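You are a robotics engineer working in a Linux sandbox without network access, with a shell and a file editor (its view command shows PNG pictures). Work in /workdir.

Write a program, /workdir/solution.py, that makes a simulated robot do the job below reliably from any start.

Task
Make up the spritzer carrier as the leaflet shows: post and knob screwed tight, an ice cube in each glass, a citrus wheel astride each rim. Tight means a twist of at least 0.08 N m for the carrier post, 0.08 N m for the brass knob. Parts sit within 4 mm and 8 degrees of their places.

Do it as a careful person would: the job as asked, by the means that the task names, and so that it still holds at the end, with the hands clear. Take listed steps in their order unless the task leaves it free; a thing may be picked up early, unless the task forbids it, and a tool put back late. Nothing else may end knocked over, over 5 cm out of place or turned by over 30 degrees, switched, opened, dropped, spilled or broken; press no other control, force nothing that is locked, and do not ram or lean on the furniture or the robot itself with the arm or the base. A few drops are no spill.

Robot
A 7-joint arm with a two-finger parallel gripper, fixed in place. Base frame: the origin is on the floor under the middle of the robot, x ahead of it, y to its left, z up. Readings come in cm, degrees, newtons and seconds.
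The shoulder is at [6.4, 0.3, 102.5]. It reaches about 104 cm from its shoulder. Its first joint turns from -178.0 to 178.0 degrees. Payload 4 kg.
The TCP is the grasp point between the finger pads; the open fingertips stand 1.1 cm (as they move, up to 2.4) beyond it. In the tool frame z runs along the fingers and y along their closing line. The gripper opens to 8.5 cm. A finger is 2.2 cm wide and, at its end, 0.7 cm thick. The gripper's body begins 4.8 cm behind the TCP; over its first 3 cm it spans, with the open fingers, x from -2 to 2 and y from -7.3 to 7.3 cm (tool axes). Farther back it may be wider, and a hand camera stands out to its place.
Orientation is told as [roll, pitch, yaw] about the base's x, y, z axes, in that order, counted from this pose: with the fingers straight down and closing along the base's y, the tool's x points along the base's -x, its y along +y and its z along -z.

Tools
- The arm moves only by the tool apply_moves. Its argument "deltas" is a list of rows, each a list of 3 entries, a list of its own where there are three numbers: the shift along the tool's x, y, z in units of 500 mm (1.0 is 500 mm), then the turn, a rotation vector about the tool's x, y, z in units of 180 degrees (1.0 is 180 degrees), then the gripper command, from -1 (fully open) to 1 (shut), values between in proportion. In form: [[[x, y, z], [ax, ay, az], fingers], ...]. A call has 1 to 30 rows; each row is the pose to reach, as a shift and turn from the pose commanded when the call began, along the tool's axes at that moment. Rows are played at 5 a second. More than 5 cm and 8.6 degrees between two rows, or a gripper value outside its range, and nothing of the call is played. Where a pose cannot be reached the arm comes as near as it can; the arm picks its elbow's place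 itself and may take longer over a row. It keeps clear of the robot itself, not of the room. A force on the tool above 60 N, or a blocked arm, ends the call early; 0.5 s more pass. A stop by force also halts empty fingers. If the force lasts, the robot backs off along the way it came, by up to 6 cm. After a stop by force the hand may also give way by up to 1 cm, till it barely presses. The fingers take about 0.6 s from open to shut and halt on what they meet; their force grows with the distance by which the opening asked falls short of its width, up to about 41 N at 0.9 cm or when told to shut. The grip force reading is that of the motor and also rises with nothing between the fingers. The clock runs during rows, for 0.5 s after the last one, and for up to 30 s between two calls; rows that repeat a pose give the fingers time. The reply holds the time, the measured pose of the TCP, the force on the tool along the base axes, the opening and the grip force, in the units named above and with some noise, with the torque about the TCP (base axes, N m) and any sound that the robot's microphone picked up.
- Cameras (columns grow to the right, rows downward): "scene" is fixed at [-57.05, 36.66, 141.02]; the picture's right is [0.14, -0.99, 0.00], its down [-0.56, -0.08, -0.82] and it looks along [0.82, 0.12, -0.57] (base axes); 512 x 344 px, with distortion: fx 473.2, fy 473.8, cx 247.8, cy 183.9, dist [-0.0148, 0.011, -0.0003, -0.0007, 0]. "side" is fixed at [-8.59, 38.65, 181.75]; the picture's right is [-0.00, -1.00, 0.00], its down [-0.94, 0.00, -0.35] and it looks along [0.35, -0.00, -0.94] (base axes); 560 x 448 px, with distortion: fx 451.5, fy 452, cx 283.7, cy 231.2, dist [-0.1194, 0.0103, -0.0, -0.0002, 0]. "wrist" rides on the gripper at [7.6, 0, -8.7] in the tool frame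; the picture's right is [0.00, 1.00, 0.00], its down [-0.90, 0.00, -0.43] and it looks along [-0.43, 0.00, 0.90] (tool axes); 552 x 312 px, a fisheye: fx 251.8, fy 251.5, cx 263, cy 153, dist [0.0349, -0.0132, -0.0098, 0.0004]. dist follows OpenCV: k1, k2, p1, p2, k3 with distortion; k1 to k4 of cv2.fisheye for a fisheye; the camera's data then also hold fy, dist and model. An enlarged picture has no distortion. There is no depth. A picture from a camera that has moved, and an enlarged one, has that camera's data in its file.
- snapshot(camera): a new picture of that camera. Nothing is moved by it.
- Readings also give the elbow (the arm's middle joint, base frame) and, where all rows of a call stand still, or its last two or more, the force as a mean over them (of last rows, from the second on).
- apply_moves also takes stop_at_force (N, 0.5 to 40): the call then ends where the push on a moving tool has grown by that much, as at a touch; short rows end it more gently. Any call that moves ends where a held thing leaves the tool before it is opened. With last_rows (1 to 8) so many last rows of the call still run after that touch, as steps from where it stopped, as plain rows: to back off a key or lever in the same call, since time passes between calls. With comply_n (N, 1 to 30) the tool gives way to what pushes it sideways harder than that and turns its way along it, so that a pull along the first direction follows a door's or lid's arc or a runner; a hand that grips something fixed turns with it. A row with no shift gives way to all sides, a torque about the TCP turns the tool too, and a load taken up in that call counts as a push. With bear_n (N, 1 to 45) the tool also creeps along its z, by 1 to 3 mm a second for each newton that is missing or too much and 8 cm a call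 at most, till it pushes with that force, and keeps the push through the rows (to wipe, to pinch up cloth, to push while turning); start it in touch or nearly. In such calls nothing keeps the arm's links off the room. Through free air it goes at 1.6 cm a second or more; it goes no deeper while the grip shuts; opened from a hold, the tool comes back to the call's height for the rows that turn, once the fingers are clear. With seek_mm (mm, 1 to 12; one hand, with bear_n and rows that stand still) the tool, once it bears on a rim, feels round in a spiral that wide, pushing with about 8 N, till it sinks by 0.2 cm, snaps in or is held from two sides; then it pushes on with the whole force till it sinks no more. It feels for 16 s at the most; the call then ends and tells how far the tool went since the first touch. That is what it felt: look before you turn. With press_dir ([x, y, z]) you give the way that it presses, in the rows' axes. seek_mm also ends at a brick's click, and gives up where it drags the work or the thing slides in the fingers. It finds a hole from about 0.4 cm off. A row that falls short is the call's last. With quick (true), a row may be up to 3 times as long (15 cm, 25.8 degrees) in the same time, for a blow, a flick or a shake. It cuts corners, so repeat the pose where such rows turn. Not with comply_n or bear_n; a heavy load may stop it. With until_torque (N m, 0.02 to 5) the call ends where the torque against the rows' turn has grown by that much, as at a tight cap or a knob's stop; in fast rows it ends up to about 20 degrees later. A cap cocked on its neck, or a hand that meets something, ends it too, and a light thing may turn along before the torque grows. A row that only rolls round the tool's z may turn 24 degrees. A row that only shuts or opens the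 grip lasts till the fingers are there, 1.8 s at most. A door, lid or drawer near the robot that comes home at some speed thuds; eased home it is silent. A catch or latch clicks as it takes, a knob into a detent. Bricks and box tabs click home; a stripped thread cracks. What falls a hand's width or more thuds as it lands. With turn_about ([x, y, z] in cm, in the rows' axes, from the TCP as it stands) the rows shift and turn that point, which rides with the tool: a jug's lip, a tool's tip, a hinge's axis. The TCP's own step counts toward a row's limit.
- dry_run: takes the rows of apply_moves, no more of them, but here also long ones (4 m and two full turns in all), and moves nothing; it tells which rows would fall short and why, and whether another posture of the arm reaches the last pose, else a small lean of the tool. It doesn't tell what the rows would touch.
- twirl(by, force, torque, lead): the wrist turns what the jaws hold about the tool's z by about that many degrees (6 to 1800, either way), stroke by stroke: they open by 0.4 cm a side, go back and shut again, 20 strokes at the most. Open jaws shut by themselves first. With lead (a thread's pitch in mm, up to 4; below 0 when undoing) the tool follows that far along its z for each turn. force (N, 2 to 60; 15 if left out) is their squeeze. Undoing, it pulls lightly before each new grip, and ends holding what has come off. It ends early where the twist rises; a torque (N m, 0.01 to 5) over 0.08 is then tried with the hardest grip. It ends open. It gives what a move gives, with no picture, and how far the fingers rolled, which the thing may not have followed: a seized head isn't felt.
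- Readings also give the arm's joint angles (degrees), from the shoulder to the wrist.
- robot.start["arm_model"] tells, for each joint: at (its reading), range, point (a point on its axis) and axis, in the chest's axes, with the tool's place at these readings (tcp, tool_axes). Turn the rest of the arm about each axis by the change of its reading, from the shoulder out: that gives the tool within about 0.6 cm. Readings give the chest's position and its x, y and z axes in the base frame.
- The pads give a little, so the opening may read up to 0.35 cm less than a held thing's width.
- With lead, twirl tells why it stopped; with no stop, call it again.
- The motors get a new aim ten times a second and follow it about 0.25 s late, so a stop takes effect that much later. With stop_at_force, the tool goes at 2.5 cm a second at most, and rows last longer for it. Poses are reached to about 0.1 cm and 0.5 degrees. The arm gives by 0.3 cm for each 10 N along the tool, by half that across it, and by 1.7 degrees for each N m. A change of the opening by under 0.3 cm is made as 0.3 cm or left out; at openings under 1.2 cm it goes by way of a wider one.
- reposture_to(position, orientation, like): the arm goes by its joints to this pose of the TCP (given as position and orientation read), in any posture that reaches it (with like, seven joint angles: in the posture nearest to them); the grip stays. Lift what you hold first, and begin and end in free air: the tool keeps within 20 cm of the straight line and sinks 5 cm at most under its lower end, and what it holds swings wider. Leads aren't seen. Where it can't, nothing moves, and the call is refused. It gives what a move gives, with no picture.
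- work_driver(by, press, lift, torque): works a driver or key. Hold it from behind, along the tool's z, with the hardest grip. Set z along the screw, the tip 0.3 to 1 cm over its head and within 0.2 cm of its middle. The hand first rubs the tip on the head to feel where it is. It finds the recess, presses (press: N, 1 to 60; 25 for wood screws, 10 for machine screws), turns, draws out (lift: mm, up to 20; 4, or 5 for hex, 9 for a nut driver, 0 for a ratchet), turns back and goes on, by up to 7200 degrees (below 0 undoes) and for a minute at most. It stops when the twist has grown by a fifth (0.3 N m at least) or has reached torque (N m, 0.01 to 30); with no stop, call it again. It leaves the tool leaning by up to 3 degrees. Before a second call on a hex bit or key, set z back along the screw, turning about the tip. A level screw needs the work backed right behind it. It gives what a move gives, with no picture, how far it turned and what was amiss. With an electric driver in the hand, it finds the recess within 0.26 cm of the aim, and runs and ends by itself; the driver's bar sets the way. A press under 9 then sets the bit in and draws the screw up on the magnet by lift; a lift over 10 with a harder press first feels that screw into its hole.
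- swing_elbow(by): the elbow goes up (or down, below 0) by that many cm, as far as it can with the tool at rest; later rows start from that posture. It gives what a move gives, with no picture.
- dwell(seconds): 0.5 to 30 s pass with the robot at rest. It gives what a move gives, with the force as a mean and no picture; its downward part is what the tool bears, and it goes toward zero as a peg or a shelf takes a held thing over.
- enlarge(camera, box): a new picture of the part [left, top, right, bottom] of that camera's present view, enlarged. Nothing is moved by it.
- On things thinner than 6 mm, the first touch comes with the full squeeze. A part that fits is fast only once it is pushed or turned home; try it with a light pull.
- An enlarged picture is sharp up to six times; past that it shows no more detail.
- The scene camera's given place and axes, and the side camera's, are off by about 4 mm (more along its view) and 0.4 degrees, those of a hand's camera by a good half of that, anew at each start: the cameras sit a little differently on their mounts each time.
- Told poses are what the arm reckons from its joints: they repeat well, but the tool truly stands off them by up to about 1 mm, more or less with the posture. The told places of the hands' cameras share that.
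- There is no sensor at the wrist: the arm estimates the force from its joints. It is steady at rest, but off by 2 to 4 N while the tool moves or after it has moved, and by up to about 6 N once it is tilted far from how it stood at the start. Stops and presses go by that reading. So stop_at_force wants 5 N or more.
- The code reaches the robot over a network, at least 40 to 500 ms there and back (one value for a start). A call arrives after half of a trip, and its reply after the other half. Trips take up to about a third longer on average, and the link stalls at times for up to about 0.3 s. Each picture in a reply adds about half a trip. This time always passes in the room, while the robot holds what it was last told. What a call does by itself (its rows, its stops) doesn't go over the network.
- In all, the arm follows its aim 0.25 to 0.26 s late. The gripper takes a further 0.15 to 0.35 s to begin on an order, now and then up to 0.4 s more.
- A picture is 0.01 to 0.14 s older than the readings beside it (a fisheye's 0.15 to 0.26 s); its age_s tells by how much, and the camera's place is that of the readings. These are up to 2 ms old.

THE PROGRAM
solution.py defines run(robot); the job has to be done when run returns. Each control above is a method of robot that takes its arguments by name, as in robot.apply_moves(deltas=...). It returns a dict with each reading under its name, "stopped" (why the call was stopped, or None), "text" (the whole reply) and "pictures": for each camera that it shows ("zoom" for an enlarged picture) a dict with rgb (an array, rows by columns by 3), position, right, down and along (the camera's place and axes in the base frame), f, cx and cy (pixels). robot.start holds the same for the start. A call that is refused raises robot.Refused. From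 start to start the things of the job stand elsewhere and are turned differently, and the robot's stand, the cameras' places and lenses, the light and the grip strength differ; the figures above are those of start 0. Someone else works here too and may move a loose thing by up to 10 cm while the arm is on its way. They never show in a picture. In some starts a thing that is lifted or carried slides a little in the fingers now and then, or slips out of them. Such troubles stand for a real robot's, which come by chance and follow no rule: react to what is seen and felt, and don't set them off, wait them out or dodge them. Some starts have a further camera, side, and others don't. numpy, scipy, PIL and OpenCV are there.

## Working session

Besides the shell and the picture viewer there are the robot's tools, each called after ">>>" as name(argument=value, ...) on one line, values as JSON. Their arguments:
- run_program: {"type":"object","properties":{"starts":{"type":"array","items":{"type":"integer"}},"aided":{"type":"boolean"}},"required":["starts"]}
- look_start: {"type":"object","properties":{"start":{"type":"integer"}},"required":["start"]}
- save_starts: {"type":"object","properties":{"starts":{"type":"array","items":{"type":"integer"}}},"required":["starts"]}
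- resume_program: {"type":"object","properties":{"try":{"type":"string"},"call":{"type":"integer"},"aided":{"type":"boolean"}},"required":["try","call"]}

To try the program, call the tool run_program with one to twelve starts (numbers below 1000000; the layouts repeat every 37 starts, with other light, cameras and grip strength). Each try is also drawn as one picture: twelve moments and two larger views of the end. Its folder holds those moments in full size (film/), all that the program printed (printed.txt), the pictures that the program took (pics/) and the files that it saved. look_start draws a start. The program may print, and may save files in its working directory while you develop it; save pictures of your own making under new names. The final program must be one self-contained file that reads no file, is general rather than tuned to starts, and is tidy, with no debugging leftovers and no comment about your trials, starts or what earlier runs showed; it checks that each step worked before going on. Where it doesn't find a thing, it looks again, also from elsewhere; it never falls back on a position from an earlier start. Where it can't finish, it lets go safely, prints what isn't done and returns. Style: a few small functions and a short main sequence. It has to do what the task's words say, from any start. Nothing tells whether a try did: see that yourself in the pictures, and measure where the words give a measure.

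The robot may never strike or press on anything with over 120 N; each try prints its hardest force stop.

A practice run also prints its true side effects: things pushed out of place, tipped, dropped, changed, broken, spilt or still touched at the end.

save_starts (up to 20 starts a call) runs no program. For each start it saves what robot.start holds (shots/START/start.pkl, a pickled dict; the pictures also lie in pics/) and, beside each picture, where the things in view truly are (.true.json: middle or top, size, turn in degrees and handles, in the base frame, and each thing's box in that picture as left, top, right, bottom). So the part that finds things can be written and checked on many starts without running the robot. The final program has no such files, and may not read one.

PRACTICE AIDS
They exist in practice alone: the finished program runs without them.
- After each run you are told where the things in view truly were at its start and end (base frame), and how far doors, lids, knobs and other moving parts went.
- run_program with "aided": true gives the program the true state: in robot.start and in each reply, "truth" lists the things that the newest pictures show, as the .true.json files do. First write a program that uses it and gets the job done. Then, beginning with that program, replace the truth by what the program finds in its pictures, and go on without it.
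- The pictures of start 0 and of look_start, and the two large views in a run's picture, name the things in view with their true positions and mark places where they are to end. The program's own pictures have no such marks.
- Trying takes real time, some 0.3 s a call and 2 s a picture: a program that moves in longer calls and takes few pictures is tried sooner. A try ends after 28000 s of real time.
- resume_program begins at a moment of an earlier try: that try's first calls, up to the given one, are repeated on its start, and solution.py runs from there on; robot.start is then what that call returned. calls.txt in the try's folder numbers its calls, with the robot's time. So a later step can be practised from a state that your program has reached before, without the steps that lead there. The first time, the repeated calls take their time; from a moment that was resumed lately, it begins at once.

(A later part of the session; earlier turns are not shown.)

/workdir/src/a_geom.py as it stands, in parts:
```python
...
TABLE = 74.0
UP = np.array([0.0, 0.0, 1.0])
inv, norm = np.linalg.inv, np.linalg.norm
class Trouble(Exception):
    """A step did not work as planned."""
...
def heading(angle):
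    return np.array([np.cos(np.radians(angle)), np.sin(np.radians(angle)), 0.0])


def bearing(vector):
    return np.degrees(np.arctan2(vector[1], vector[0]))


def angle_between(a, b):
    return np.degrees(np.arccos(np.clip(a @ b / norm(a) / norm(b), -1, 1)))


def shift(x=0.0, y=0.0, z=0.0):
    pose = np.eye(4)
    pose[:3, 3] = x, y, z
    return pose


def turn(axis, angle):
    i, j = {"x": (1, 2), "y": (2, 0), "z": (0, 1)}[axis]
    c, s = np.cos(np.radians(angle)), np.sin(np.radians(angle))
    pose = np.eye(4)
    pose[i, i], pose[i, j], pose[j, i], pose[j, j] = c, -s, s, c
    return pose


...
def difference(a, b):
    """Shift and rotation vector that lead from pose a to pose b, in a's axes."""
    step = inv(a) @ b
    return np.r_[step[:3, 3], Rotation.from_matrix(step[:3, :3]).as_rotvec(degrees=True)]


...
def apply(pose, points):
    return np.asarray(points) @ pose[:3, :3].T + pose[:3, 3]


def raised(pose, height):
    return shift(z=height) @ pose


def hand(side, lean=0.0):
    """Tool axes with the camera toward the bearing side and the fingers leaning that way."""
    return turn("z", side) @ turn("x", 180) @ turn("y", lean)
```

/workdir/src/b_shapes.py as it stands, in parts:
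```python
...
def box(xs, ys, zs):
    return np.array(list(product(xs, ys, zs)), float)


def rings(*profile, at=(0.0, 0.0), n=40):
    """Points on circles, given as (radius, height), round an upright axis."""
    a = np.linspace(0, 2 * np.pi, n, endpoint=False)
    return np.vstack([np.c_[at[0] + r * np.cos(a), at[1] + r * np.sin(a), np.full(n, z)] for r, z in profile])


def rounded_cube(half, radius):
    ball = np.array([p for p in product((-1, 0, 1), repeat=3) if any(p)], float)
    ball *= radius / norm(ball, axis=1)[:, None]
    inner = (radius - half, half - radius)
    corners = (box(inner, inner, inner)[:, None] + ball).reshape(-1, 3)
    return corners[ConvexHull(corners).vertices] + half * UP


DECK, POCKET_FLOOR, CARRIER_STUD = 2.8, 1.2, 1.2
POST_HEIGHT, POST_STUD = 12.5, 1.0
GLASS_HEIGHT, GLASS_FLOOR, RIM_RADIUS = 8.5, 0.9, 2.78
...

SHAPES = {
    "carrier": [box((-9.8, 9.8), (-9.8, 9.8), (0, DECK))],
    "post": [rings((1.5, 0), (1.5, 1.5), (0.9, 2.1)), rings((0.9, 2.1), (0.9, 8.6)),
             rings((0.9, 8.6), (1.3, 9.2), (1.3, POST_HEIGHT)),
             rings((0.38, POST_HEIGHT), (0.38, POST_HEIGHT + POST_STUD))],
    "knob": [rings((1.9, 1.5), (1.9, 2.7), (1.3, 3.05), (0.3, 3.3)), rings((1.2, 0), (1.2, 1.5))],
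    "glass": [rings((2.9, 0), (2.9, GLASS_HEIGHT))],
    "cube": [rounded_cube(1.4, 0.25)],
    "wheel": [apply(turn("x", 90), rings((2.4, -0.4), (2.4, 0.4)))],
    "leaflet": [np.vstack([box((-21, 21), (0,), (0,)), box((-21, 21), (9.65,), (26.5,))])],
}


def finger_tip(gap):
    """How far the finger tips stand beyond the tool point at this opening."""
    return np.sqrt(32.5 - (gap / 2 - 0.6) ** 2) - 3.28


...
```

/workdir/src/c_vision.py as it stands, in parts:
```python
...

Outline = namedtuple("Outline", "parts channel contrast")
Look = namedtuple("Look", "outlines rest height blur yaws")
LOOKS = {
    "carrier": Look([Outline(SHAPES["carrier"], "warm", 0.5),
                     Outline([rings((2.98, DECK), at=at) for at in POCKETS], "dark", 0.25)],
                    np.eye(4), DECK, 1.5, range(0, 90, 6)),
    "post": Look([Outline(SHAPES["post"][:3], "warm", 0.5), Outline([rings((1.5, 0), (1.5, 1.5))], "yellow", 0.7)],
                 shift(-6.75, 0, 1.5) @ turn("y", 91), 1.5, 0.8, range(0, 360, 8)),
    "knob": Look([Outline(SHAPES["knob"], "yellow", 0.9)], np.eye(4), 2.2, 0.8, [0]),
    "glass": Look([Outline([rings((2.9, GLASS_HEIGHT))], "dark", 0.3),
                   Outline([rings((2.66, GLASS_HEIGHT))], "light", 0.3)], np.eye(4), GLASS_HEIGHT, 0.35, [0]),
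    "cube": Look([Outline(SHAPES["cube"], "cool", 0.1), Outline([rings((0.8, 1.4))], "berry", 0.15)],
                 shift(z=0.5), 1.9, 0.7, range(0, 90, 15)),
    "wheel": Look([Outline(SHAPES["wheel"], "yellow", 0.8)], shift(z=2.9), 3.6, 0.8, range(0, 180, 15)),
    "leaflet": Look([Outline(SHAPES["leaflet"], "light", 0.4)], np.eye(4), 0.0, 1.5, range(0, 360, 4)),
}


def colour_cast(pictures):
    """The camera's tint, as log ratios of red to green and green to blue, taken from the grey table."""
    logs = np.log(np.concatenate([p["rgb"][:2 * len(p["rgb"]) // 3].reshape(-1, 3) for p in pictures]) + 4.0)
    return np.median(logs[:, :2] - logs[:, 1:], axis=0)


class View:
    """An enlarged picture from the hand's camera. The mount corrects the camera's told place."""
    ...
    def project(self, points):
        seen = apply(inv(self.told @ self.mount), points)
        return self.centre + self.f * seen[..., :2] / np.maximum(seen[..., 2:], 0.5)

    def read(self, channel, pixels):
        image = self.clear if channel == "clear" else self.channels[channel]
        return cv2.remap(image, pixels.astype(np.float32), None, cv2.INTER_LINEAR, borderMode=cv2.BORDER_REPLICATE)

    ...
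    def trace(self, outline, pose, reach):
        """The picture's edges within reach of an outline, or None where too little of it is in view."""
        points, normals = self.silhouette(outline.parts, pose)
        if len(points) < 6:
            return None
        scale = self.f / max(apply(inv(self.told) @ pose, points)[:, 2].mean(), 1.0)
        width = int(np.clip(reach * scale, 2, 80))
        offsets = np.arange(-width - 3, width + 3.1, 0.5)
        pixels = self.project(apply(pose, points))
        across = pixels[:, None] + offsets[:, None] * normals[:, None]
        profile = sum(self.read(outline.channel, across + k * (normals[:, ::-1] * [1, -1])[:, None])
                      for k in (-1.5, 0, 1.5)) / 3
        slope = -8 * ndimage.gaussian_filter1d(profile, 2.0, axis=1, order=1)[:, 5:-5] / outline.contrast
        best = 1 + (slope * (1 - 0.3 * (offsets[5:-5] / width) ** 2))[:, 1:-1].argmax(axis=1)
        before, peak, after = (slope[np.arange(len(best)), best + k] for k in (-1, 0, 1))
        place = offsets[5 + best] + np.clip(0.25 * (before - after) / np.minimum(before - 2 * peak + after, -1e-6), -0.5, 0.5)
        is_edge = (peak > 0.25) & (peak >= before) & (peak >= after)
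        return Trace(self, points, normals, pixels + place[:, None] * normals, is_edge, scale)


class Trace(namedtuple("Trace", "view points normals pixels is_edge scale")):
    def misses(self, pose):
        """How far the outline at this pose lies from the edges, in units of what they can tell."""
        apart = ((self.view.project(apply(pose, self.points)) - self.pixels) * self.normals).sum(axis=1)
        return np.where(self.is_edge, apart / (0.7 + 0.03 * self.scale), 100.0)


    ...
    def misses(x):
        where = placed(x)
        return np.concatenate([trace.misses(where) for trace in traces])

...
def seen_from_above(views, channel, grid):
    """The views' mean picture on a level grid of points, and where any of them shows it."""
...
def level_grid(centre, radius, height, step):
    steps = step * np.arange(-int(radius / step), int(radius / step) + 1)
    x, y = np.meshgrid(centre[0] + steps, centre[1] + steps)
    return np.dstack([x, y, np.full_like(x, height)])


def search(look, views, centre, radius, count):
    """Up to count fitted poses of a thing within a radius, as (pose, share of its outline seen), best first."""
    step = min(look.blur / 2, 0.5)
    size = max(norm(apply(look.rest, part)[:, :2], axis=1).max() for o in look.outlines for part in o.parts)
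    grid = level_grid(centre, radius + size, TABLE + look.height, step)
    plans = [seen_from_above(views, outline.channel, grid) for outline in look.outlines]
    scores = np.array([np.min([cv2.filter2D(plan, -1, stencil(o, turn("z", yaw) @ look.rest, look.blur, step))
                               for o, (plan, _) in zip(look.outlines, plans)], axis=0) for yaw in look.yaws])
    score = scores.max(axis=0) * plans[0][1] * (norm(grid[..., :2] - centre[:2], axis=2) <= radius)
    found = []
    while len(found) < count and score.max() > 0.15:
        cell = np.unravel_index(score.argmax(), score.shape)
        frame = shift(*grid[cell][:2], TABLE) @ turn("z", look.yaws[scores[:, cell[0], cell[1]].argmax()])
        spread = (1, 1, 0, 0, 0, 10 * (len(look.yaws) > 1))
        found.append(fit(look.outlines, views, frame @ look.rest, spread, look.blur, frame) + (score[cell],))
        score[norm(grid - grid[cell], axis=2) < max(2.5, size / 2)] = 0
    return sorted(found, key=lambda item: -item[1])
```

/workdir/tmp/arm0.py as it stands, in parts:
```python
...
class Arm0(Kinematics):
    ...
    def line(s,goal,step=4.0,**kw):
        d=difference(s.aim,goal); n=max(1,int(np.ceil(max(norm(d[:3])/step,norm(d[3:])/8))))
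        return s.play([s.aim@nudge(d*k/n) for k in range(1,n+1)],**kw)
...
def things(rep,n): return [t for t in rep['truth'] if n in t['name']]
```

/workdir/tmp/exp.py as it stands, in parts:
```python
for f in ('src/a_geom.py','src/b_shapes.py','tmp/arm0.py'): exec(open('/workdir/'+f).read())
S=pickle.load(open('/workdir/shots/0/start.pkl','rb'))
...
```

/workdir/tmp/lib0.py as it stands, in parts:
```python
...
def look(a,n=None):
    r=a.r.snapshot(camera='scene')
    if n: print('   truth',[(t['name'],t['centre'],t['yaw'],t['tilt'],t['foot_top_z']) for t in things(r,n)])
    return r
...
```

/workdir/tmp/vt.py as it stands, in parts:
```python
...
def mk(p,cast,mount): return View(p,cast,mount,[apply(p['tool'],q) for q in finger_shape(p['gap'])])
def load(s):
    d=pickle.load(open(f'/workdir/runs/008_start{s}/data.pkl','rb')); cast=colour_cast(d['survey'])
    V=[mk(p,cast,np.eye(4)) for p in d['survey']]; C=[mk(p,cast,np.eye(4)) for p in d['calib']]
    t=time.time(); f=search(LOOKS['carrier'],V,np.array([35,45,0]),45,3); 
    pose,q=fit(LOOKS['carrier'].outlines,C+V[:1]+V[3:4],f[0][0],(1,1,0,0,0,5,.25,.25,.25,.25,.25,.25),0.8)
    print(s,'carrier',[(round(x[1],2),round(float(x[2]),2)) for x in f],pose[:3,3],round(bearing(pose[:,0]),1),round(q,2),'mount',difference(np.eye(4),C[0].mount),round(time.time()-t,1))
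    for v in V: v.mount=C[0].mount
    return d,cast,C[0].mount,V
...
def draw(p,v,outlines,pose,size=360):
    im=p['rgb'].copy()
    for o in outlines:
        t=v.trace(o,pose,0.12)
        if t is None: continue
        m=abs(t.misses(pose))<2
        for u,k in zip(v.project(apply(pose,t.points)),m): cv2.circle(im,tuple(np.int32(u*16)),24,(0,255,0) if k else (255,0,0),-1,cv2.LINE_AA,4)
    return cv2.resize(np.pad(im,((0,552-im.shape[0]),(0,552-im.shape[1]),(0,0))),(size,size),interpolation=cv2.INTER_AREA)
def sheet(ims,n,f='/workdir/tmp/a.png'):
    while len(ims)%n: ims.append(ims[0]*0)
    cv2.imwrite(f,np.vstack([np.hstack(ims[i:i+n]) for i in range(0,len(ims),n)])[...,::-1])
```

View /workdir/tmp/a.png

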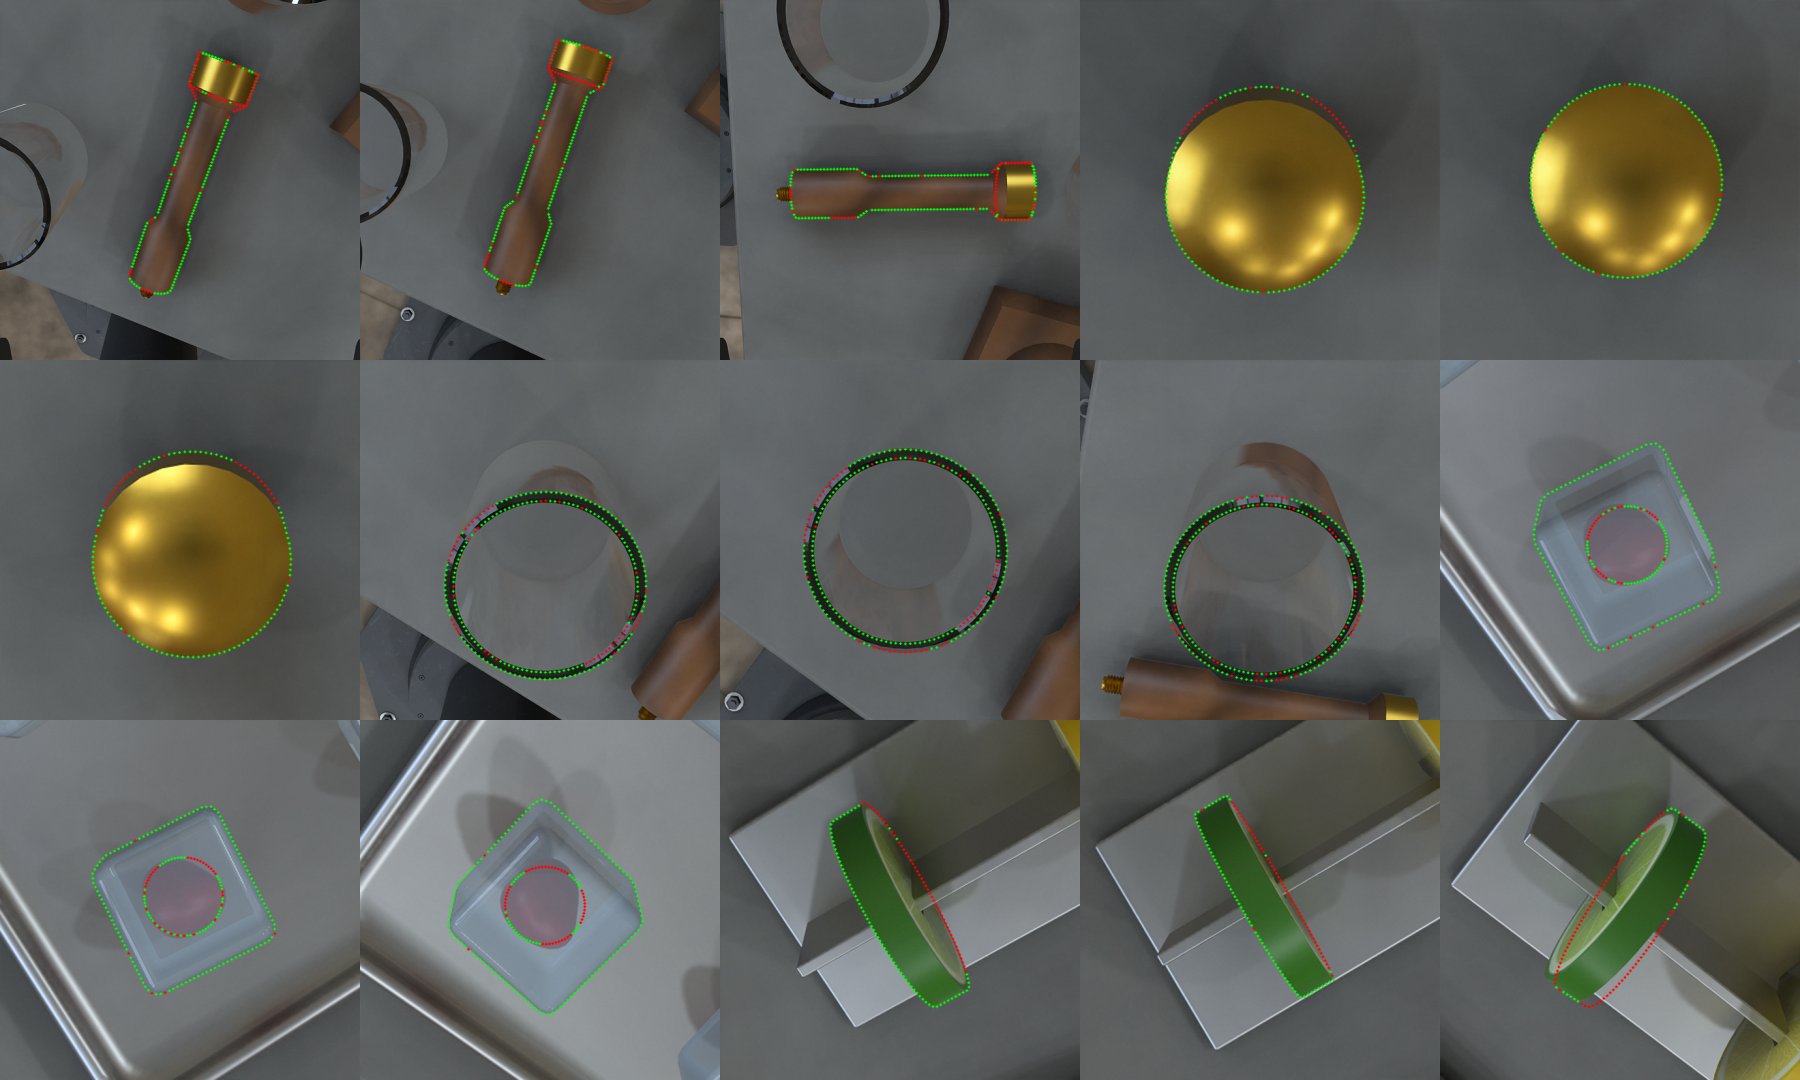

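```bash
cd /workdir; cat > tmp/t.py <<'E'
__name__='x'; exec(open('tmp/vt.py').read())
ims=[]
for s in (0,2):
    d,cast,mount,V=load(s)
    for i,p in enumerate(d['close'][:3:2]):
        k='post'; v=mk(p,cast,mount)
        t=[t for t in p['truth'] if p['name'] in t['name']][0]; print(t)
        pose,q,sc=search(LOOKS[k],[v],np.array(t['centre']),2,1)[0]
        ims.append(draw(p,v,LOOKS[k].outlines,pose,552))
        if i==0: ims.append(np.dstack([np.clip(v.channels['warm']*300+40,0,255).astype(np.uint8)]*3))
sheet(ims,3)
E
python3 tmp/t.py
```

```text
0 carrier [(np.float64(0.54), 0.73), (np.float64(0.14), 0.4), (np.float64(0.07), 0.27)] [23.42 37.71 74.  ] 46.6 0.72 mount [ 0.25 -0.01  0.01 -0.39  0.04 -0.09] 0.6
{'name': 'carrier post', 'centre': [35.7, 51.1, 75.4], 'size': [3.0, 3.0, 13.5], 'yaw': 129.0, 'tilt': 91, 'foot_top_z': [73.8, 77.0]}
{'name': 'carrier post', 'centre': [35.7, 51.1, 75.4], 'size': [3.0, 3.0, 13.5], 'yaw': 129.0, 'tilt': 91, 'foot_top_z': [73.8, 77.0]}
2 carrier [(np.float64(0.3), 0.75), (np.float64(0.18), 0.23), (np.float64(0.05), 0.24)] [42.77 36.3  74.  ] 47.5 0.79 mount [ 0.31 -0.17 -0.57 -0.15  0.25 -0.2 ] 0.6
{'name': 'carrier post', 'centre': [18.1, 34.3, 75.2], 'size': [3.0, 3.0, 13.5], 'yaw': 156.0, 'tilt': 87, 'foot_top_z': [73.0, 77.4]}
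{'name': 'carrier post', 'centre': [18.1, 34.3, 75.2], 'size': [3.0, 3.0, 13.5], 'yaw': 156.0, 'tilt': 87, 'foot_top_z': [73.0, 77.4]}
```

View /workdir/tmp/a.png

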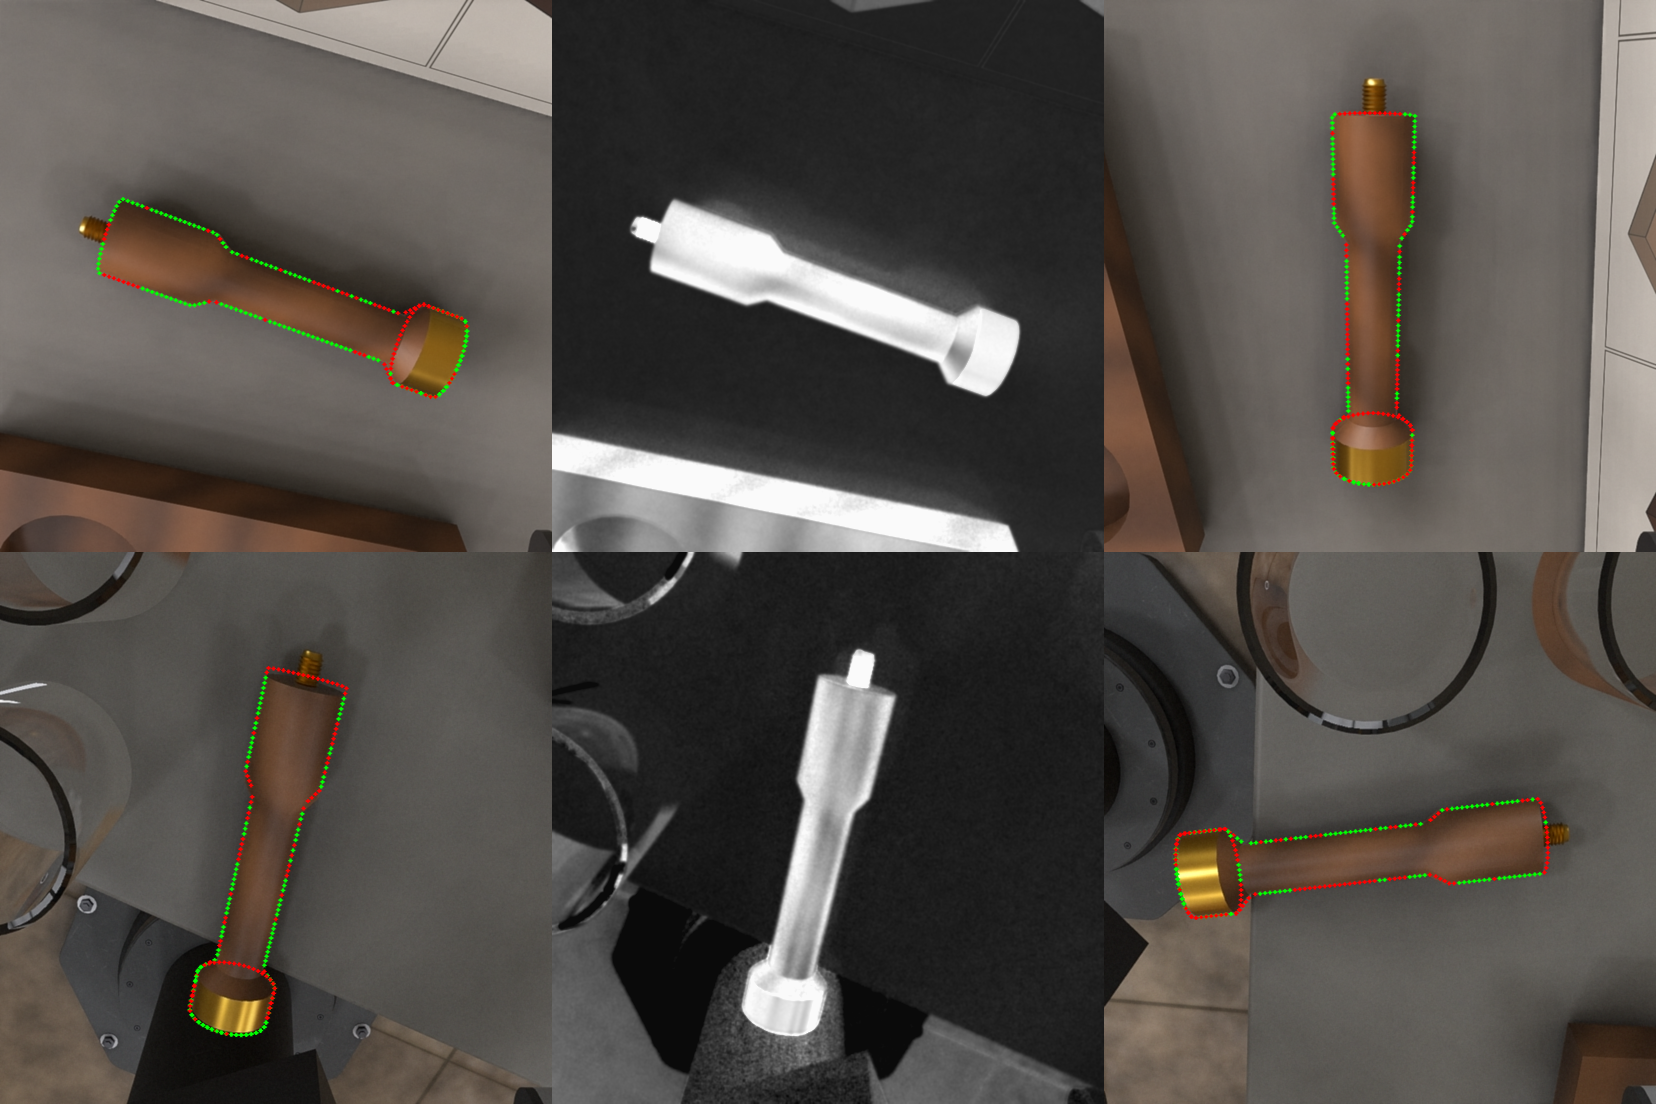

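```bash
cd /workdir; python3 - <<'E'
p='src/c_vision.py'; s=open(p).read()
old=s[s.index("        best = 1 + (slope"):s.index("        return Trace(self")]
new='''        before, peak, after = slope[:, :-2], slope[:, 1:-1], slope[:, 2:]
        merit = (peak >= before) * (peak > after) * peak * (1 - 0.3 * (offsets[6:-6] / width) ** 2)
        best = np.arange(len(merit)), merit.argmax(axis=1)
        place = offsets[6 + best[1]] + 0.25 * ((before - after) / np.minimum(before - 2 * peak + after, -1e-6))[best]
        is_edge = merit[best] > 0.25
'''
s=s.replace(old,new).replace("pixels + place[:, None] * normals, is_edge","pixels + (place * is_edge)[:, None] * normals, is_edge")
old=s[s.index('Outline = namedtuple'):s.index('def colour_cast')]
new='''Outline = namedtuple("Outline", "parts channel contrast")
Look = namedtuple("Look", "outlines marks rest height blur yaws play")
FLAT, ROUND = (1, 1, 0, 0, 0, 10), (1, 1, 0, 0, 0, 0)
LOOKS = {
    "carrier": Look([Outline(SHAPES["carrier"], "warm", 0.5),
                     Outline([rings((2.98, DECK), at=at) for at in POCKETS], "dark", 0.25)], [],
                    np.eye(4), DECK, 1.5, range(0, 90, 6), FLAT),
    "post": Look([Outline(SHAPES["post"], "warm", 0.5)], [Outline([rings((1.5, 0), (1.5, 1.5))], "yellow", 0.7)],
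                 shift(-6.75, 0, 1.5) @ turn("y", 91), 1.5, 0.8, range(0, 360, 8), (1, 1, 0.1, 0, 1.5, 10)),
    "knob": Look([Outline(SHAPES["knob"], "yellow", 0.9)], [], np.eye(4), 2.2, 0.8, [0], ROUND),
    "glass": Look([Outline([rings((2.9, GLASS_HEIGHT))], "dark", 0.3),
                   Outline([rings((2.66, GLASS_HEIGHT))], "light", 0.3)], [],
                  np.eye(4), GLASS_HEIGHT, 0.35, [0], ROUND),
    "cube": Look([Outline(SHAPES["cube"], "cool", 0.1)], [Outline([rings((0.8, 1.4))], "berry", 0.15)],
                 shift(z=0.5), 1.9, 0.7, range(0, 90, 15), FLAT),
    "wheel": Look([Outline(SHAPES["wheel"], "yellow", 0.8)], [], shift(z=2.9), 3.6, 0.8, range(0, 180, 15), FLAT),
    "leaflet": Look([Outline(SHAPES["leaflet"], "light", 0.4)], [], np.eye(4), 0.0, 1.5, range(0, 360, 4), FLAT),
}


'''
s=s.replace(old,new)
s=s.replace("for outline in look.outlines]\n","for outline in look.outlines + look.marks]\n").replace("zip(look.outlines, plans)","zip(look.outlines + look.marks, plans)")
s=s.replace('''        spread = (1, 1, 0, 0, 0, 10 * (len(look.yaws) > 1))\n''','').replace("frame @ look.rest, spread,","frame @ look.rest, look.play,")
open(p,'w').write(s)
p='tmp/vt.py'; s=open(p).read(); s=s.replace("    print(s,'carrier'","    if __name__=='__main__': print(s,'carrier'").replace("(round(x[1],2),","(round(float(x[1]),2),"); open(p,'w').write(s)
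E
cat > tmp/t.py <<'E'
__name__='x'; exec(open('tmp/vt.py').read())
from scipy.optimize import least_squares
D={s:load(s) for s in (0,2,8,17)}
def shapefit(k,make,p0,names):
    sets=[]
    for s,(d,cast,mount,V) in D.items():
        ps=[p for p in d['close'] if p['name']=={'wheel':'lime'}.get(k,k)]
        if len(ps)<3 or (k=='post' and s==2): continue
        vs=[mk(p,cast,mount) for p in ps]
        t=min([t for t in ps[0]['truth'] if ps[0]['name'] in t['name']],key=lambda t:norm(vs[0].project(np.array(t['centre']))-276))
        pose,q,sc=search(LOOKS[k],vs,np.array(t['centre']),2,1)[0]; sets.append((vs,pose,q))
    print(k,[round(float(x[2]),2) for x in sets])
    p=np.array(p0,float); X=np.zeros((len(sets),3))
    for it in range(4):
        tr=[]
        for i,(vs,pose,_) in enumerate(sets):
            P=shift(X[i,0],X[i,1],X[i,2])@pose
            for v in vs:
                for j,o in enumerate(make(p)):
                    t=v.trace(o,P,0.15)
                    if t is None: continue
                    # barycentric link to the nearest two corner points
                    A=np.vstack(o.parts); W=[]
                    for pt in t.points:
                        d=A-pt; n=norm(d,axis=1)+1e-9; u=d/n[:,None]; c=u@u.T+1+1e-4*(n[:,None]+n[None]); a,b=np.unravel_index(c.argmin(),c.shape)
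                        if n.min()<1e-5: a=b=n.argmin()
                        W.append((a,b,n[b]/(n[a]+n[b])))
                    tr.append((i,j,t,np.array(W)))
        def res(z):
            pp=z[:len(p0)]; XX=z[len(p0):].reshape(-1,3); O=make(pp); r=[]
            for i,j,t,W in tr:
                A=np.vstack(O[j].parts); pts=A[W[:,0].astype(int)]*W[:,2:]+A[W[:,1].astype(int)]*(1-W[:,2:])
                r.append(t._replace(points=pts).misses(shift(*XX[i])@sets[i][1])[t.is_edge])
            r=np.concatenate(r); r=np.sign(r)*np.sqrt(np.log1p(r*r))
            return np.r_[r,(pp-p0)/0.1,XX[:,2]/0.003]
        z=least_squares(res,np.r_[p,X.ravel()]).x; p=z[:len(p0)]; X=z[len(p0):].reshape(-1,3)
    print('  ',dict(zip(names.split(),p.round(3).tolist())),'med',np.median(abs(res(z))).round(2))
shapefit('knob',lambda p:[Outline([rings((p[0],p[1]),(p[0],p[2]),(1.3,3.05),(0.3,3.3)),rings((1.2,0),(1.2,1.5))],'yellow',0.9)],[1.9,1.5,2.7],'r z0 z1')
shapefit('glass',lambda p:[Outline([rings((p[0],p[2]))],'dark',0.3),Outline([rings((p[1],p[2]))],'light',0.3)],[2.9,2.66,8.5],'ro ri h')
shapefit('post',lambda p:[Outline([rings((p[0],0),(p[0],p[1]),(p[2],p[3])),rings((p[2],p[3]),(p[2],p[4])),rings((p[2],p[4]),(p[5],p[6]),(p[5],p[7])),rings((p[8],p[7]),(p[8],p[9]))],'warm',0.5)],[1.5,1.5,.9,2.1,8.6,1.3,9.2,12.5,.38,13.5],'rf zf rw z1 z2 rh z3 top rs ts')
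shapefit('wheel',lambda p:[Outline([apply(turn('x',90),rings((p[0],-p[1]),(p[0],p[1])))+[0,0,p[2]]],'yellow',0.8)],[2.4,0.4,0],'r w z')
E
python3 tmp/t.py
```

```text
knob [0.7, 0.88, 0.77]
   {'r': 1.87, 'z0': 1.557, 'z1': 2.831} med 0.58
glass [0.83, 0.87, 0.85, 0.82]
   {'ro': 2.893, 'ri': 2.617, 'h': 8.445} med 0.38
post [0.98, 0.98]
   {'rf': 1.475, 'zf': 1.391, 'rw': 0.873, 'z1': 2.048, 'z2': 8.532, 'rh': 1.269, 'z3': 9.149, 'top': 12.534, 'rs': 0.35, 'ts': 13.516} med 0.37
wheel [0.92, 0.62, 0.67, 0.75]
   {'r': 2.375, 'w': 0.384, 'z': 0.106} med 0.41
```

```bash
cd /workdir; python3 - <<'E'
p='src/b_shapes.py'; s=open(p).read()
old=s[s.index('SHAPES = {'):s.index('def finger_tip')]
new='''SHAPES = {
    "carrier": [box((-9.8, 9.8), (-9.8, 9.8), (0, DECK))],
    "post": [rings((1.48, 0), (1.48, 1.42), (0.88, 2.05)), rings((0.88, 2.05), (0.88, 8.55)),
             rings((0.88, 8.55), (1.27, 9.15), (1.27, POST_HEIGHT)),
             rings((0.36, POST_HEIGHT), (0.36, POST_HEIGHT + POST_STUD))],
    "knob": [rings((1.87, 1.55), (1.87, 2.8), (1.3, 3.05), (0.3, 3.3)), rings((1.18, 0), (1.18, 1.55))],
    "glass": [rings((2.9, 0), (2.9, GLASS_HEIGHT))],
    "cube": [rounded_cube(1.4, 0.25)],
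    "wheel": [apply(turn("x", 90), rings((2.38, -0.39), (2.38, 0.39)))],
    "leaflet": [np.vstack([box((-21, 21), (0, 19.3), (0,)), box((-21, 21), (9.65,), (26.5,))])],
}


'''
open(p,'w').write(s.replace(old,new))
p='src/c_vision.py'; s=open(p).read(); open(p,'w').write(s.replace("rings((2.66,","rings((2.62,").replace("shift(z=2.9), 3.6","shift(z=2.95), 3.6"))
E
cat > tmp/t.py <<'E'
__name__='x'; exec(open('tmp/vt.py').read())
ims=[]
for s in (8,0):
  d,cast,mount,V=load(s)
  for h in (86,89,92):
    g=level_grid([8,10],25,h,0.1)
    m,seen=seen_from_above([V[0],V[1],V[6]],'light',g)
    im=np.dstack([np.clip((m-2.5)*110,0,255).astype(np.uint8)[::-1]*seen[::-1]]*3).copy()
    for k in range(-15,35,5):
        cv2.line(im,(int((k+17)*10),0),(int((k+17)*10),500),(255,255,0) if k%10==0 else (90,90,0),1); cv2.line(im,(0,int((35-k)*10)),(500,int((35-k)*10)),(255,255,0) if k%10==0 else (90,90,0),1)
    ims.append(np.pad(im,((0,51),(0,51),(0,0))))
sheet(ims,3)
E
python3 tmp/t.py
```

```text
(no output)
```

View /workdir/tmp/a.png

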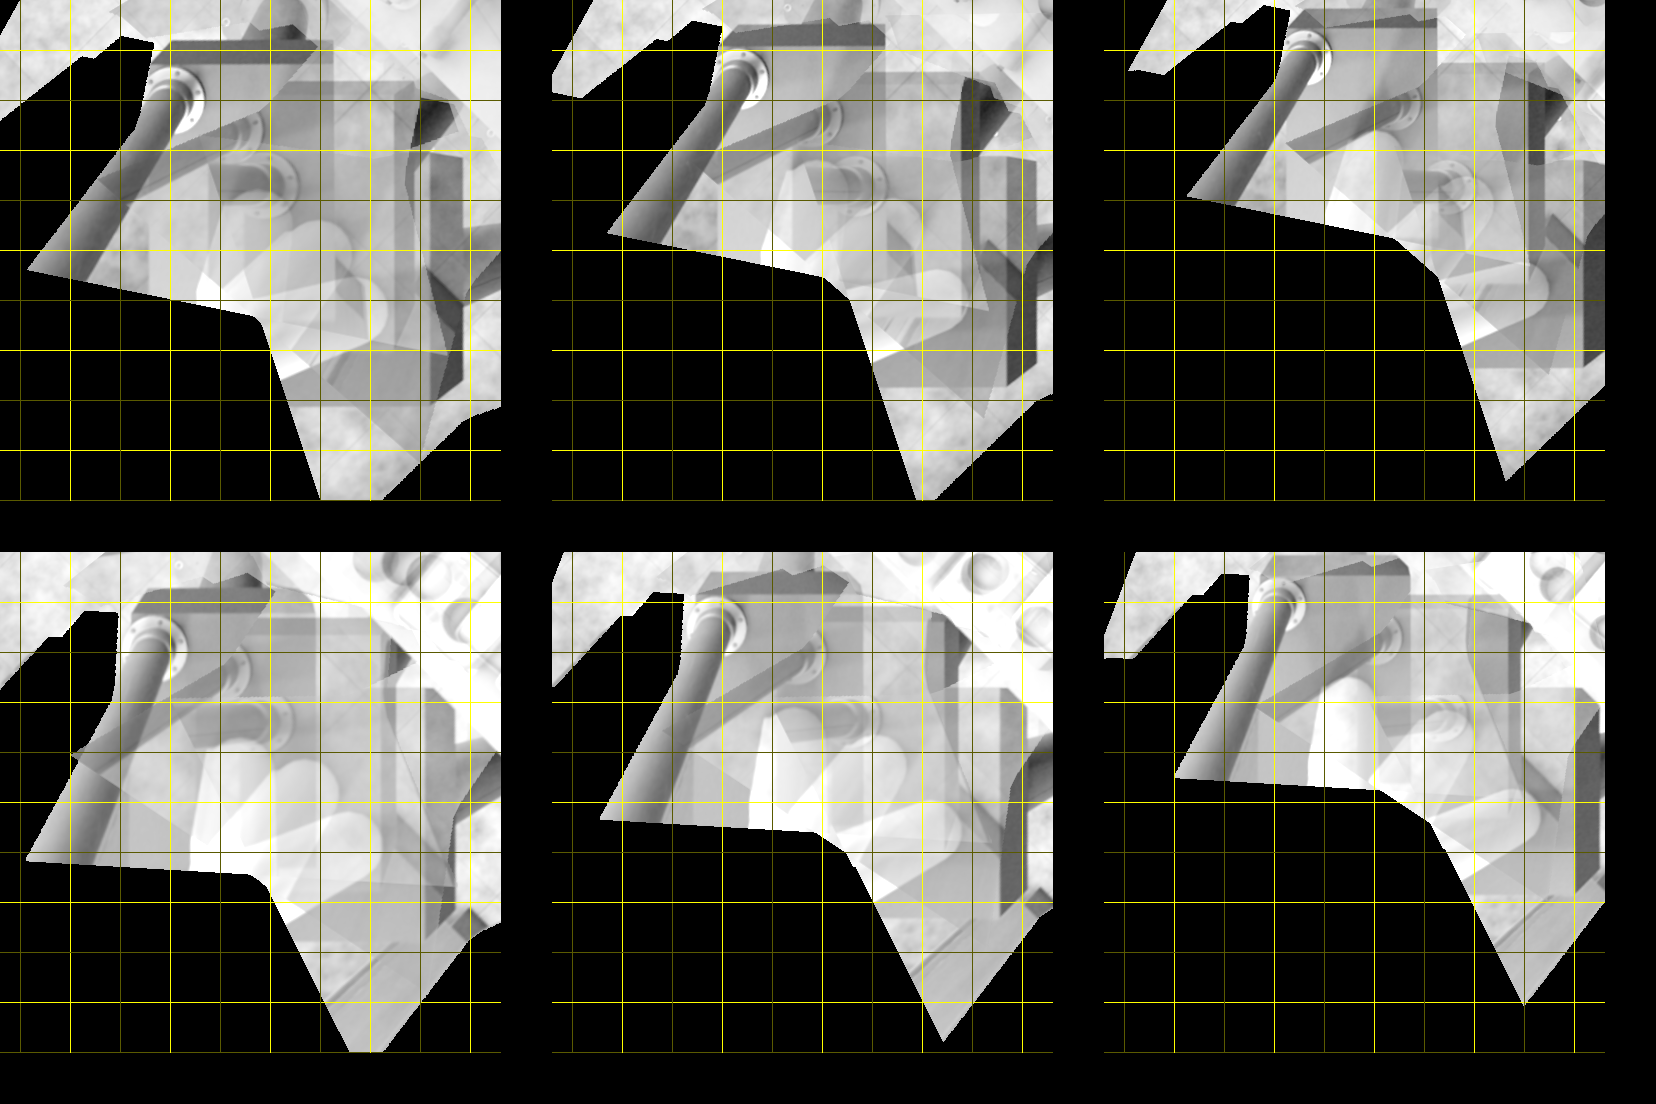

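```bash
cd /workdir; cat > src/d_plan.py <<'E'


# ---------------------------------------------------------------- reach and clearance

class Kinematics:
    """The arm in its elbow-up posture."""
    LOW = np.array([-100, 0, -1, 16, -150, 18, -162])
    HIGH = np.array([110, 120, 1, 140, 150, 113, 162])

    def __init__(self, start):
        points = np.array(start["arm_model"]["point"])
        self.shoulder = np.array(start["chest position"]) + [points[0, 0], points[0, 1], points[1, 2]]
        self.upper, self.fore = norm(points[3] - points[1]), norm(points[5] - points[3])
        self.hand = norm(start["arm_model"]["tcp"] - points[5])

    def wrist(self, pose):
        return pose[:3, 3] - self.hand * pose[:3, 2] - self.shoulder

    def joints(self, pose):
        wrist = self.wrist(pose)
        span = np.clip(norm(wrist), 15, self.upper + self.fore - 1e-3)
        q1, q2 = bearing(wrist), angle_between(wrist, UP) - corner(self.upper, span, self.fore)
        q4 = 180 - corner(self.upper, self.fore, span)
        m = (turn("z", q1) @ turn("y", q2 + q4)).T[:3, :3] @ pose[:3, :3]
        return np.array([q1, q2, 0, q4, -bearing(m[:, 2]), angle_between(m[:, 2], UP), -bearing([m[2, 0], -m[2, 1]])])

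    def forearm(self, q):
        return (shift(*self.shoulder) @ turn("z", q[0]) @ turn("y", q[1]) @ shift(z=self.upper)
                @ turn("y", q[3]) @ shift(z=self.fore))

    def pose(self, q):
        return self.forearm(q) @ turn("z", -q[4]) @ turn("y", q[5]) @ turn("z", 180 - q[6]) @ shift(z=self.hand)

    def strain(self, pose):
        """Zero for an easy posture, more near a joint's limit, infinite beyond it."""
        q = self.joints(pose)
        room = np.delete(np.minimum(q - self.LOW, self.HIGH - q), 2)
        return np.inf if room.min() < 0 else (np.maximum(1 - room / [10, 12, 8, 20, 8, 25], 0) ** 2).sum()

    def lifted(self, pose, height):
        """The pose raised, and drawn in toward the robot as far as the arm's length demands."""
        pose = raised(pose, height)
        wrist = self.wrist(pose)
        reach = np.sqrt(max((self.upper + self.fore - 1.0) ** 2 - wrist[2] ** 2, 0))
        return shift(*(min(reach - norm(wrist[:2]), 0) * heading(bearing(wrist)))) @ pose

    def between(self, start, goal):
        """Poses from start to goal along a straight line in the joints, each a row apart."""
        a, b = self.joints(start), self.joints(goal)
        fine = [self.pose(a + (b - a) * t) for t in np.linspace(0, 1, 9)]
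        steps = abs(np.array([difference(p, q) for p, q in zip(fine, fine[1:])]))
        count = int(8 * max(norm(steps[:, :3], axis=1).max() / 4, norm(steps[:, 3:], axis=1).max() / 7)) + 1
        return [self.pose(a + (b - a) * k / count) for k in range(1, count)] + [goal]


def hand_boxes(gap):
    """The hand's half at y > 0 as boxes (x, y and z ranges) in the tool frame."""
    y, z = gap / 2, finger_tip(gap)
    return np.array([[(-1.1, 1.1), (y, y + 0.7), (z - 3.8, z)],
                     [(-0.8, 0.8), (y, y + 1.3), (z - 3.8, z - 0.7)],
                     [(-1.4, 1.4), (y, y + 3.1), (-7.0, z - 3.7)],
                     [(-2.0, 2.0), (-7.2, 7.2), (-10.0, -4.8)],
                     [(-5.6, -3.3), (-1.8, 1.8), (-12.0, -8.2)],
                     [(3.5, 9.8), (-1.6, 1.6), (-12.3, -8.3)],
                     [(3.5, 7.7), (-4.6, 4.6), (-17.5, -13.5)]])


def box_distance(points, boxes):
    beyond = abs(points[:, None] - boxes.mean(axis=2)) - np.ptp(boxes, axis=2) / 2
    return (norm(np.maximum(beyond, 0), axis=2) + np.minimum(beyond.max(axis=2), 0)).min(initial=np.inf)


def rod_distance(points, radius, low, high):
    beyond = np.c_[np.hypot(points[:, 0], points[:, 1]) - radius, np.maximum(low - points[:, 2], points[:, 2] - high)]
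    return (norm(np.maximum(beyond, 0), axis=1) + np.minimum(beyond.max(axis=1), 0)).min(initial=np.inf)


def skin(parts, spacing):
    """Points spread over the surface of a shape."""
    points = []
    for part in parts:
        for triangle in part[ConvexHull(part).simplices]:
            n = int(norm(triangle - np.roll(triangle, 1, axis=0), axis=1).max() / spacing) + 1
            points.append(np.array([(i, j, n - i - j) for i in range(n + 1) for j in range(n + 1 - i)]) / n @ triangle)
    points = np.vstack(points)
    return points[np.unique(np.round(points / spacing), axis=0, return_index=True)[1]]


SKINS = {kind: skin(parts, {"leaflet": 2.0, "carrier": 1.2, "dish": 1.2}.get(kind, 0.7)) for kind, parts in SHAPES.items()}


class Space:
    """What stands on the table, as the arm has to keep clear of it."""

    def __init__(self, kinematics, things):
        self.arm = kinematics
        self.points = np.vstack([apply(thing.pose, SKINS[thing.kind]) for thing in things])

    def clearance(self, pose, gap, load=None):
        """The least distance of hand, forearm and load (points in the tool frame) from the things."""
        points = apply(inv(pose), self.points)
        tall = self.points[self.points[:, 2] > TABLE + 12]
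        least = min(rod_distance(points, 3.75, -14, -8.3), rod_distance(points, 4.7, -self.arm.hand - 5, -14),
                    rod_distance(apply(inv(self.arm.forearm(self.arm.joints(pose))), tall), 6.5, -self.arm.fore, 5))
        points = points[norm(points - [0, 0, -4], axis=1) < 21]
        if load is not None:
            least = min(least, box_distance(points, np.array([np.c_[load.min(axis=0), load.max(axis=0)]])))
        points[:, 1] = abs(points[:, 1])
        return min(least, box_distance(points, hand_boxes(gap)))

    def cost(self, poses, gap, load=None):
        """How ill the hand fits at these poses, of which the first is the lowest; infinite where it doesn't."""
        strain = max(self.arm.strain(pose) for pose in poses)
        if strain == np.inf or lowest(poses[0], gap) < TABLE + 0.15:
            return np.inf
        least = min(self.clearance(pose, gap, load if k > 1 else None) for k, pose in enumerate(poses))
        return np.inf if least < 0.25 else strain + 2 * max(1 / least - 0.4, 0)

    def route(self, start, goal, gap, load=None):
        """Poses that lead up, over the things and down again."""
        lows = [lowest(pose, gap, load) for pose in (start, goal)]
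        needed = min(2.5, *(self.clearance(pose, gap, load) - 0.2 for pose in (start, goal)))
        routes = []
        for level in TRAVEL_LEVEL + np.arange(0, 16, 5):
            up, down = ([self.arm.lifted(pose, h) for h in np.linspace(0, level - low, int((level - low) / 3) + 2)[1:]]
                        if low < level else [] for pose, low in zip((start, goal), lows))
            stops = [start] + up + down[::-1] + [goal]
            poses = [pose for a, b in zip(stops, stops[1:]) for pose in self.arm.between(a, b)]
            routes.append((min(self.clearance(pose, gap, load) for pose in poses), poses))
            if routes[-1][0] >= needed:
                break
        least, poses = max(routes, key=lambda route: route[0])
        if least < min(needed, 0.5):
            raise Trouble("no clear way for the arm")
        return poses


def lowest(pose, gap, load=None):
    corners = np.vstack([box(*ranges) for ranges in hand_boxes(gap)])
    points = [corners, corners * [1, -1, 1], rings((4.7, -14), (4.7, -36), n=12)] + ([] if load is None else [load])
    return apply(pose, np.vstack(points))[:, 2].min()


# ---------------------------------------------------------------- grasps

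# height: where on its axis the thing is taken; bite: how far the finger tips reach past that;
# spin: the turns about its axis that make no difference; squeeze, loose: the openings that hold and free it.
Grip = namedtuple("Grip", "height bite leans spin width squeeze loose")
GRIPS = {
    "post": Grip(6.5, 0.55, [a * s for a in (35, 42, 50, 60, 70, 80, 90, 100) for s in (1, -1)], 15, 1.8, 0, 4.2),
    "knob": Grip(2.2, 0.9, [0, 10, 20, 30, 40, -15], 15, 3.8, 0, 5.6),
    "glass": Grip(7.1, 1.4, [0, 10, 20, 30, 40, -15], 15, 5.8, 0, 7.6),
    "cube": Grip(2.35, 0.45, [0, 8, 16, -8, -16], 90, 2.8, 2.55, 4.2),
    "wheel": Grip(1.85, 0.55, [0, 8, 15, 22, -8, -15], 180, 0.8, 0, 2.6),
}
STAND_OFF, TRAVEL_LEVEL = 9.0, TABLE + 21.5
Plan = namedtuple("Plan", "cost grasp pick place")


def grasp(kind, lean):
    """The tool's pose in the frame of the thing that it holds."""
    grip = GRIPS[kind]
    return shift(z=grip.height) @ hand(0, lean) @ shift(z=grip.bite - finger_tip(grip.width))


def best_spin(space, kind, pose, held, picking):
    """The cheapest of the tool poses that hold a thing at this pose in the given way, with its cost."""
    grip, load = GRIPS[kind], apply(inv(held), SKINS[kind])
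    best = np.inf, None
    for spin in range(0, 360, grip.spin):
        tool = pose @ turn("z", spin) @ held
        if space.arm.strain(tool) < best[0]:
            poses = [tool] + [space.arm.lifted(tool, h) for h in (3, 7, 12, 18)]
            cost = space.cost(poses, grip.loose, load)
            if picking and cost < best[0]:
                cost = max(cost, space.cost([tool @ shift(z=-d) for d in (2, 5, STAND_OFF)], grip.loose))
            best = min(best, (cost, tool), key=lambda item: item[0])
    return best


def plan_transfer(space, kind, source, target, leans=None):
    """The best way to take a thing from one pose to another in one grip."""
    best = Plan(np.inf, None, None, None)
    for lean in sorted(leans or GRIPS[kind].leans, key=abs):
        held, cost = grasp(kind, lean), lean_cost(kind, lean)
        if cost < best.cost:
            pick_cost, pick = best_spin(space, kind, source, held, True)
            if cost + pick_cost < best.cost:
                place_cost, place = best_spin(space, kind, target, held, False)
                best = min(best, Plan(cost + pick_cost + place_cost, held, pick, place), key=lambda plan: plan.cost)
    return best


def lean_cost(kind, lean):
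    return abs(abs(lean) - 50) / 25 if kind == "post" else abs(lean) / 20
E
python3 - <<'E'
p='/workdir/src/a_geom.py'; s=open(p).read()
s=s.replace('''def shift(''','''def corner(a, b, opposite):
    """A triangle's angle between its sides a and b."""
    return np.degrees(np.arccos((a * a + b * b - opposite ** 2) / (2 * a * b)))


def shift(''',1); open(p,'w').write(s)
p='/workdir/src/b_shapes.py'; s=open(p).read()
s=s.replace('''    "leaflet": [np''','''    "rack": [box((-3, 3), (-3.2, 3.2), (-2.9, -2.4)), box((-0.15, 0.15), (-3.2, 3.2), (-2.4, 0.7))],
    "dish": [box((-4, 4), (-4, 4), (-0.5, 0.7))],
    "leaflet": [np''',1); open(p,'w').write(s)
E
cat > tmp/leaf.py <<'E'
__name__='x'; exec(open('tmp/vt.py').read())
out={}; ims=[]
for s in range(37):
    S=pickle.load(open(f'shots/{s}/start.pkl','rb')); c=S['pictures']['scene']; H=c['position']+c['along']*(74-c['position'][2])/c['along'][2]
    az=bearing(H-[6,0,0]); v=View(c,colour_cast([c]),np.eye(4),[])
    look=LOOKS['leaflet']._replace(yaws=np.arange(az-120,az-59,4))
    f=search(look,[v],np.array([6,0,0])+70*heading(az),18,3); pose,q,sc=f[0]
    pose,q=fit(look.outlines,[v],pose,FLAT,3)
    out[s]=pose; im=c['rgb'].copy(); cv2.polylines(im,[cv2.convexHull(np.int32(v.project(apply(pose,SHAPES['leaflet'][0]))))],True,(255,0,0),2)
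    print(s,'%.0f %.0f %.2f %.2f'%(norm(pose[:2,3]-[6,0]),bearing(pose[:,0])-az+90,q,sc),end=' | ')
    ims.append(cv2.resize(im,(256,172),interpolation=cv2.INTER_AREA))
pickle.dump(out,open('tmp/leaflets.pkl','wb')); sheet(ims,7)
E
python3 tmp/leaf.py
```

```text
0 67 -11 0.55 0.56 | 1 80 -7 0.46 0.89 | 2 67 4 0.42 0.57 | 3 66 -3 0.46 0.63 | 4 70 -5 0.55 0.62 | 5 76 -4 0.40 0.56 | 6 72 -13 0.43 0.61 | 7 71 -5 0.35 0.68 | 8 70 -3 0.47 0.49 | 9 54 -11 0.26 0.41 | 10 75 11 0.44 0.67 | 11 75 2 0.48 0.74 | 12 77 -3 0.48 0.76 | 13 77 -19 0.27 0.73 | 14 71 2 0.52 0.61 | 15 75 3 0.49 0.61 | 16 76 10 0.55 0.65 | 17 72 -12 0.51 0.49 | 18 65 -3 0.47 0.67 | 19 76 7 0.46 0.81 | 20 75 4 0.42 0.70 | 21 71 -4 0.53 0.60 | 22 76 5 0.48 0.76 | 23 75 7 0.53 0.72 | 24 77 -0 0.42 0.68 | 25 76 -3 0.33 0.80 | 26 72 -2 0.55 0.65 | 27 74 10 0.46 0.83 | 28 68 24 0.19 0.41 | 29 70 -10 0.43 0.63 | 30 81 -15 0.56 0.64 | 31 66 -4 0.43 0.51 | 32 66 -11 0.43 0.62 | 33 72 -3 0.47 0.51 | 34 74 -10 0.44 0.84 | 35 74 5 0.56 0.58 | 36 76 2 0.51 0.63 | 
```

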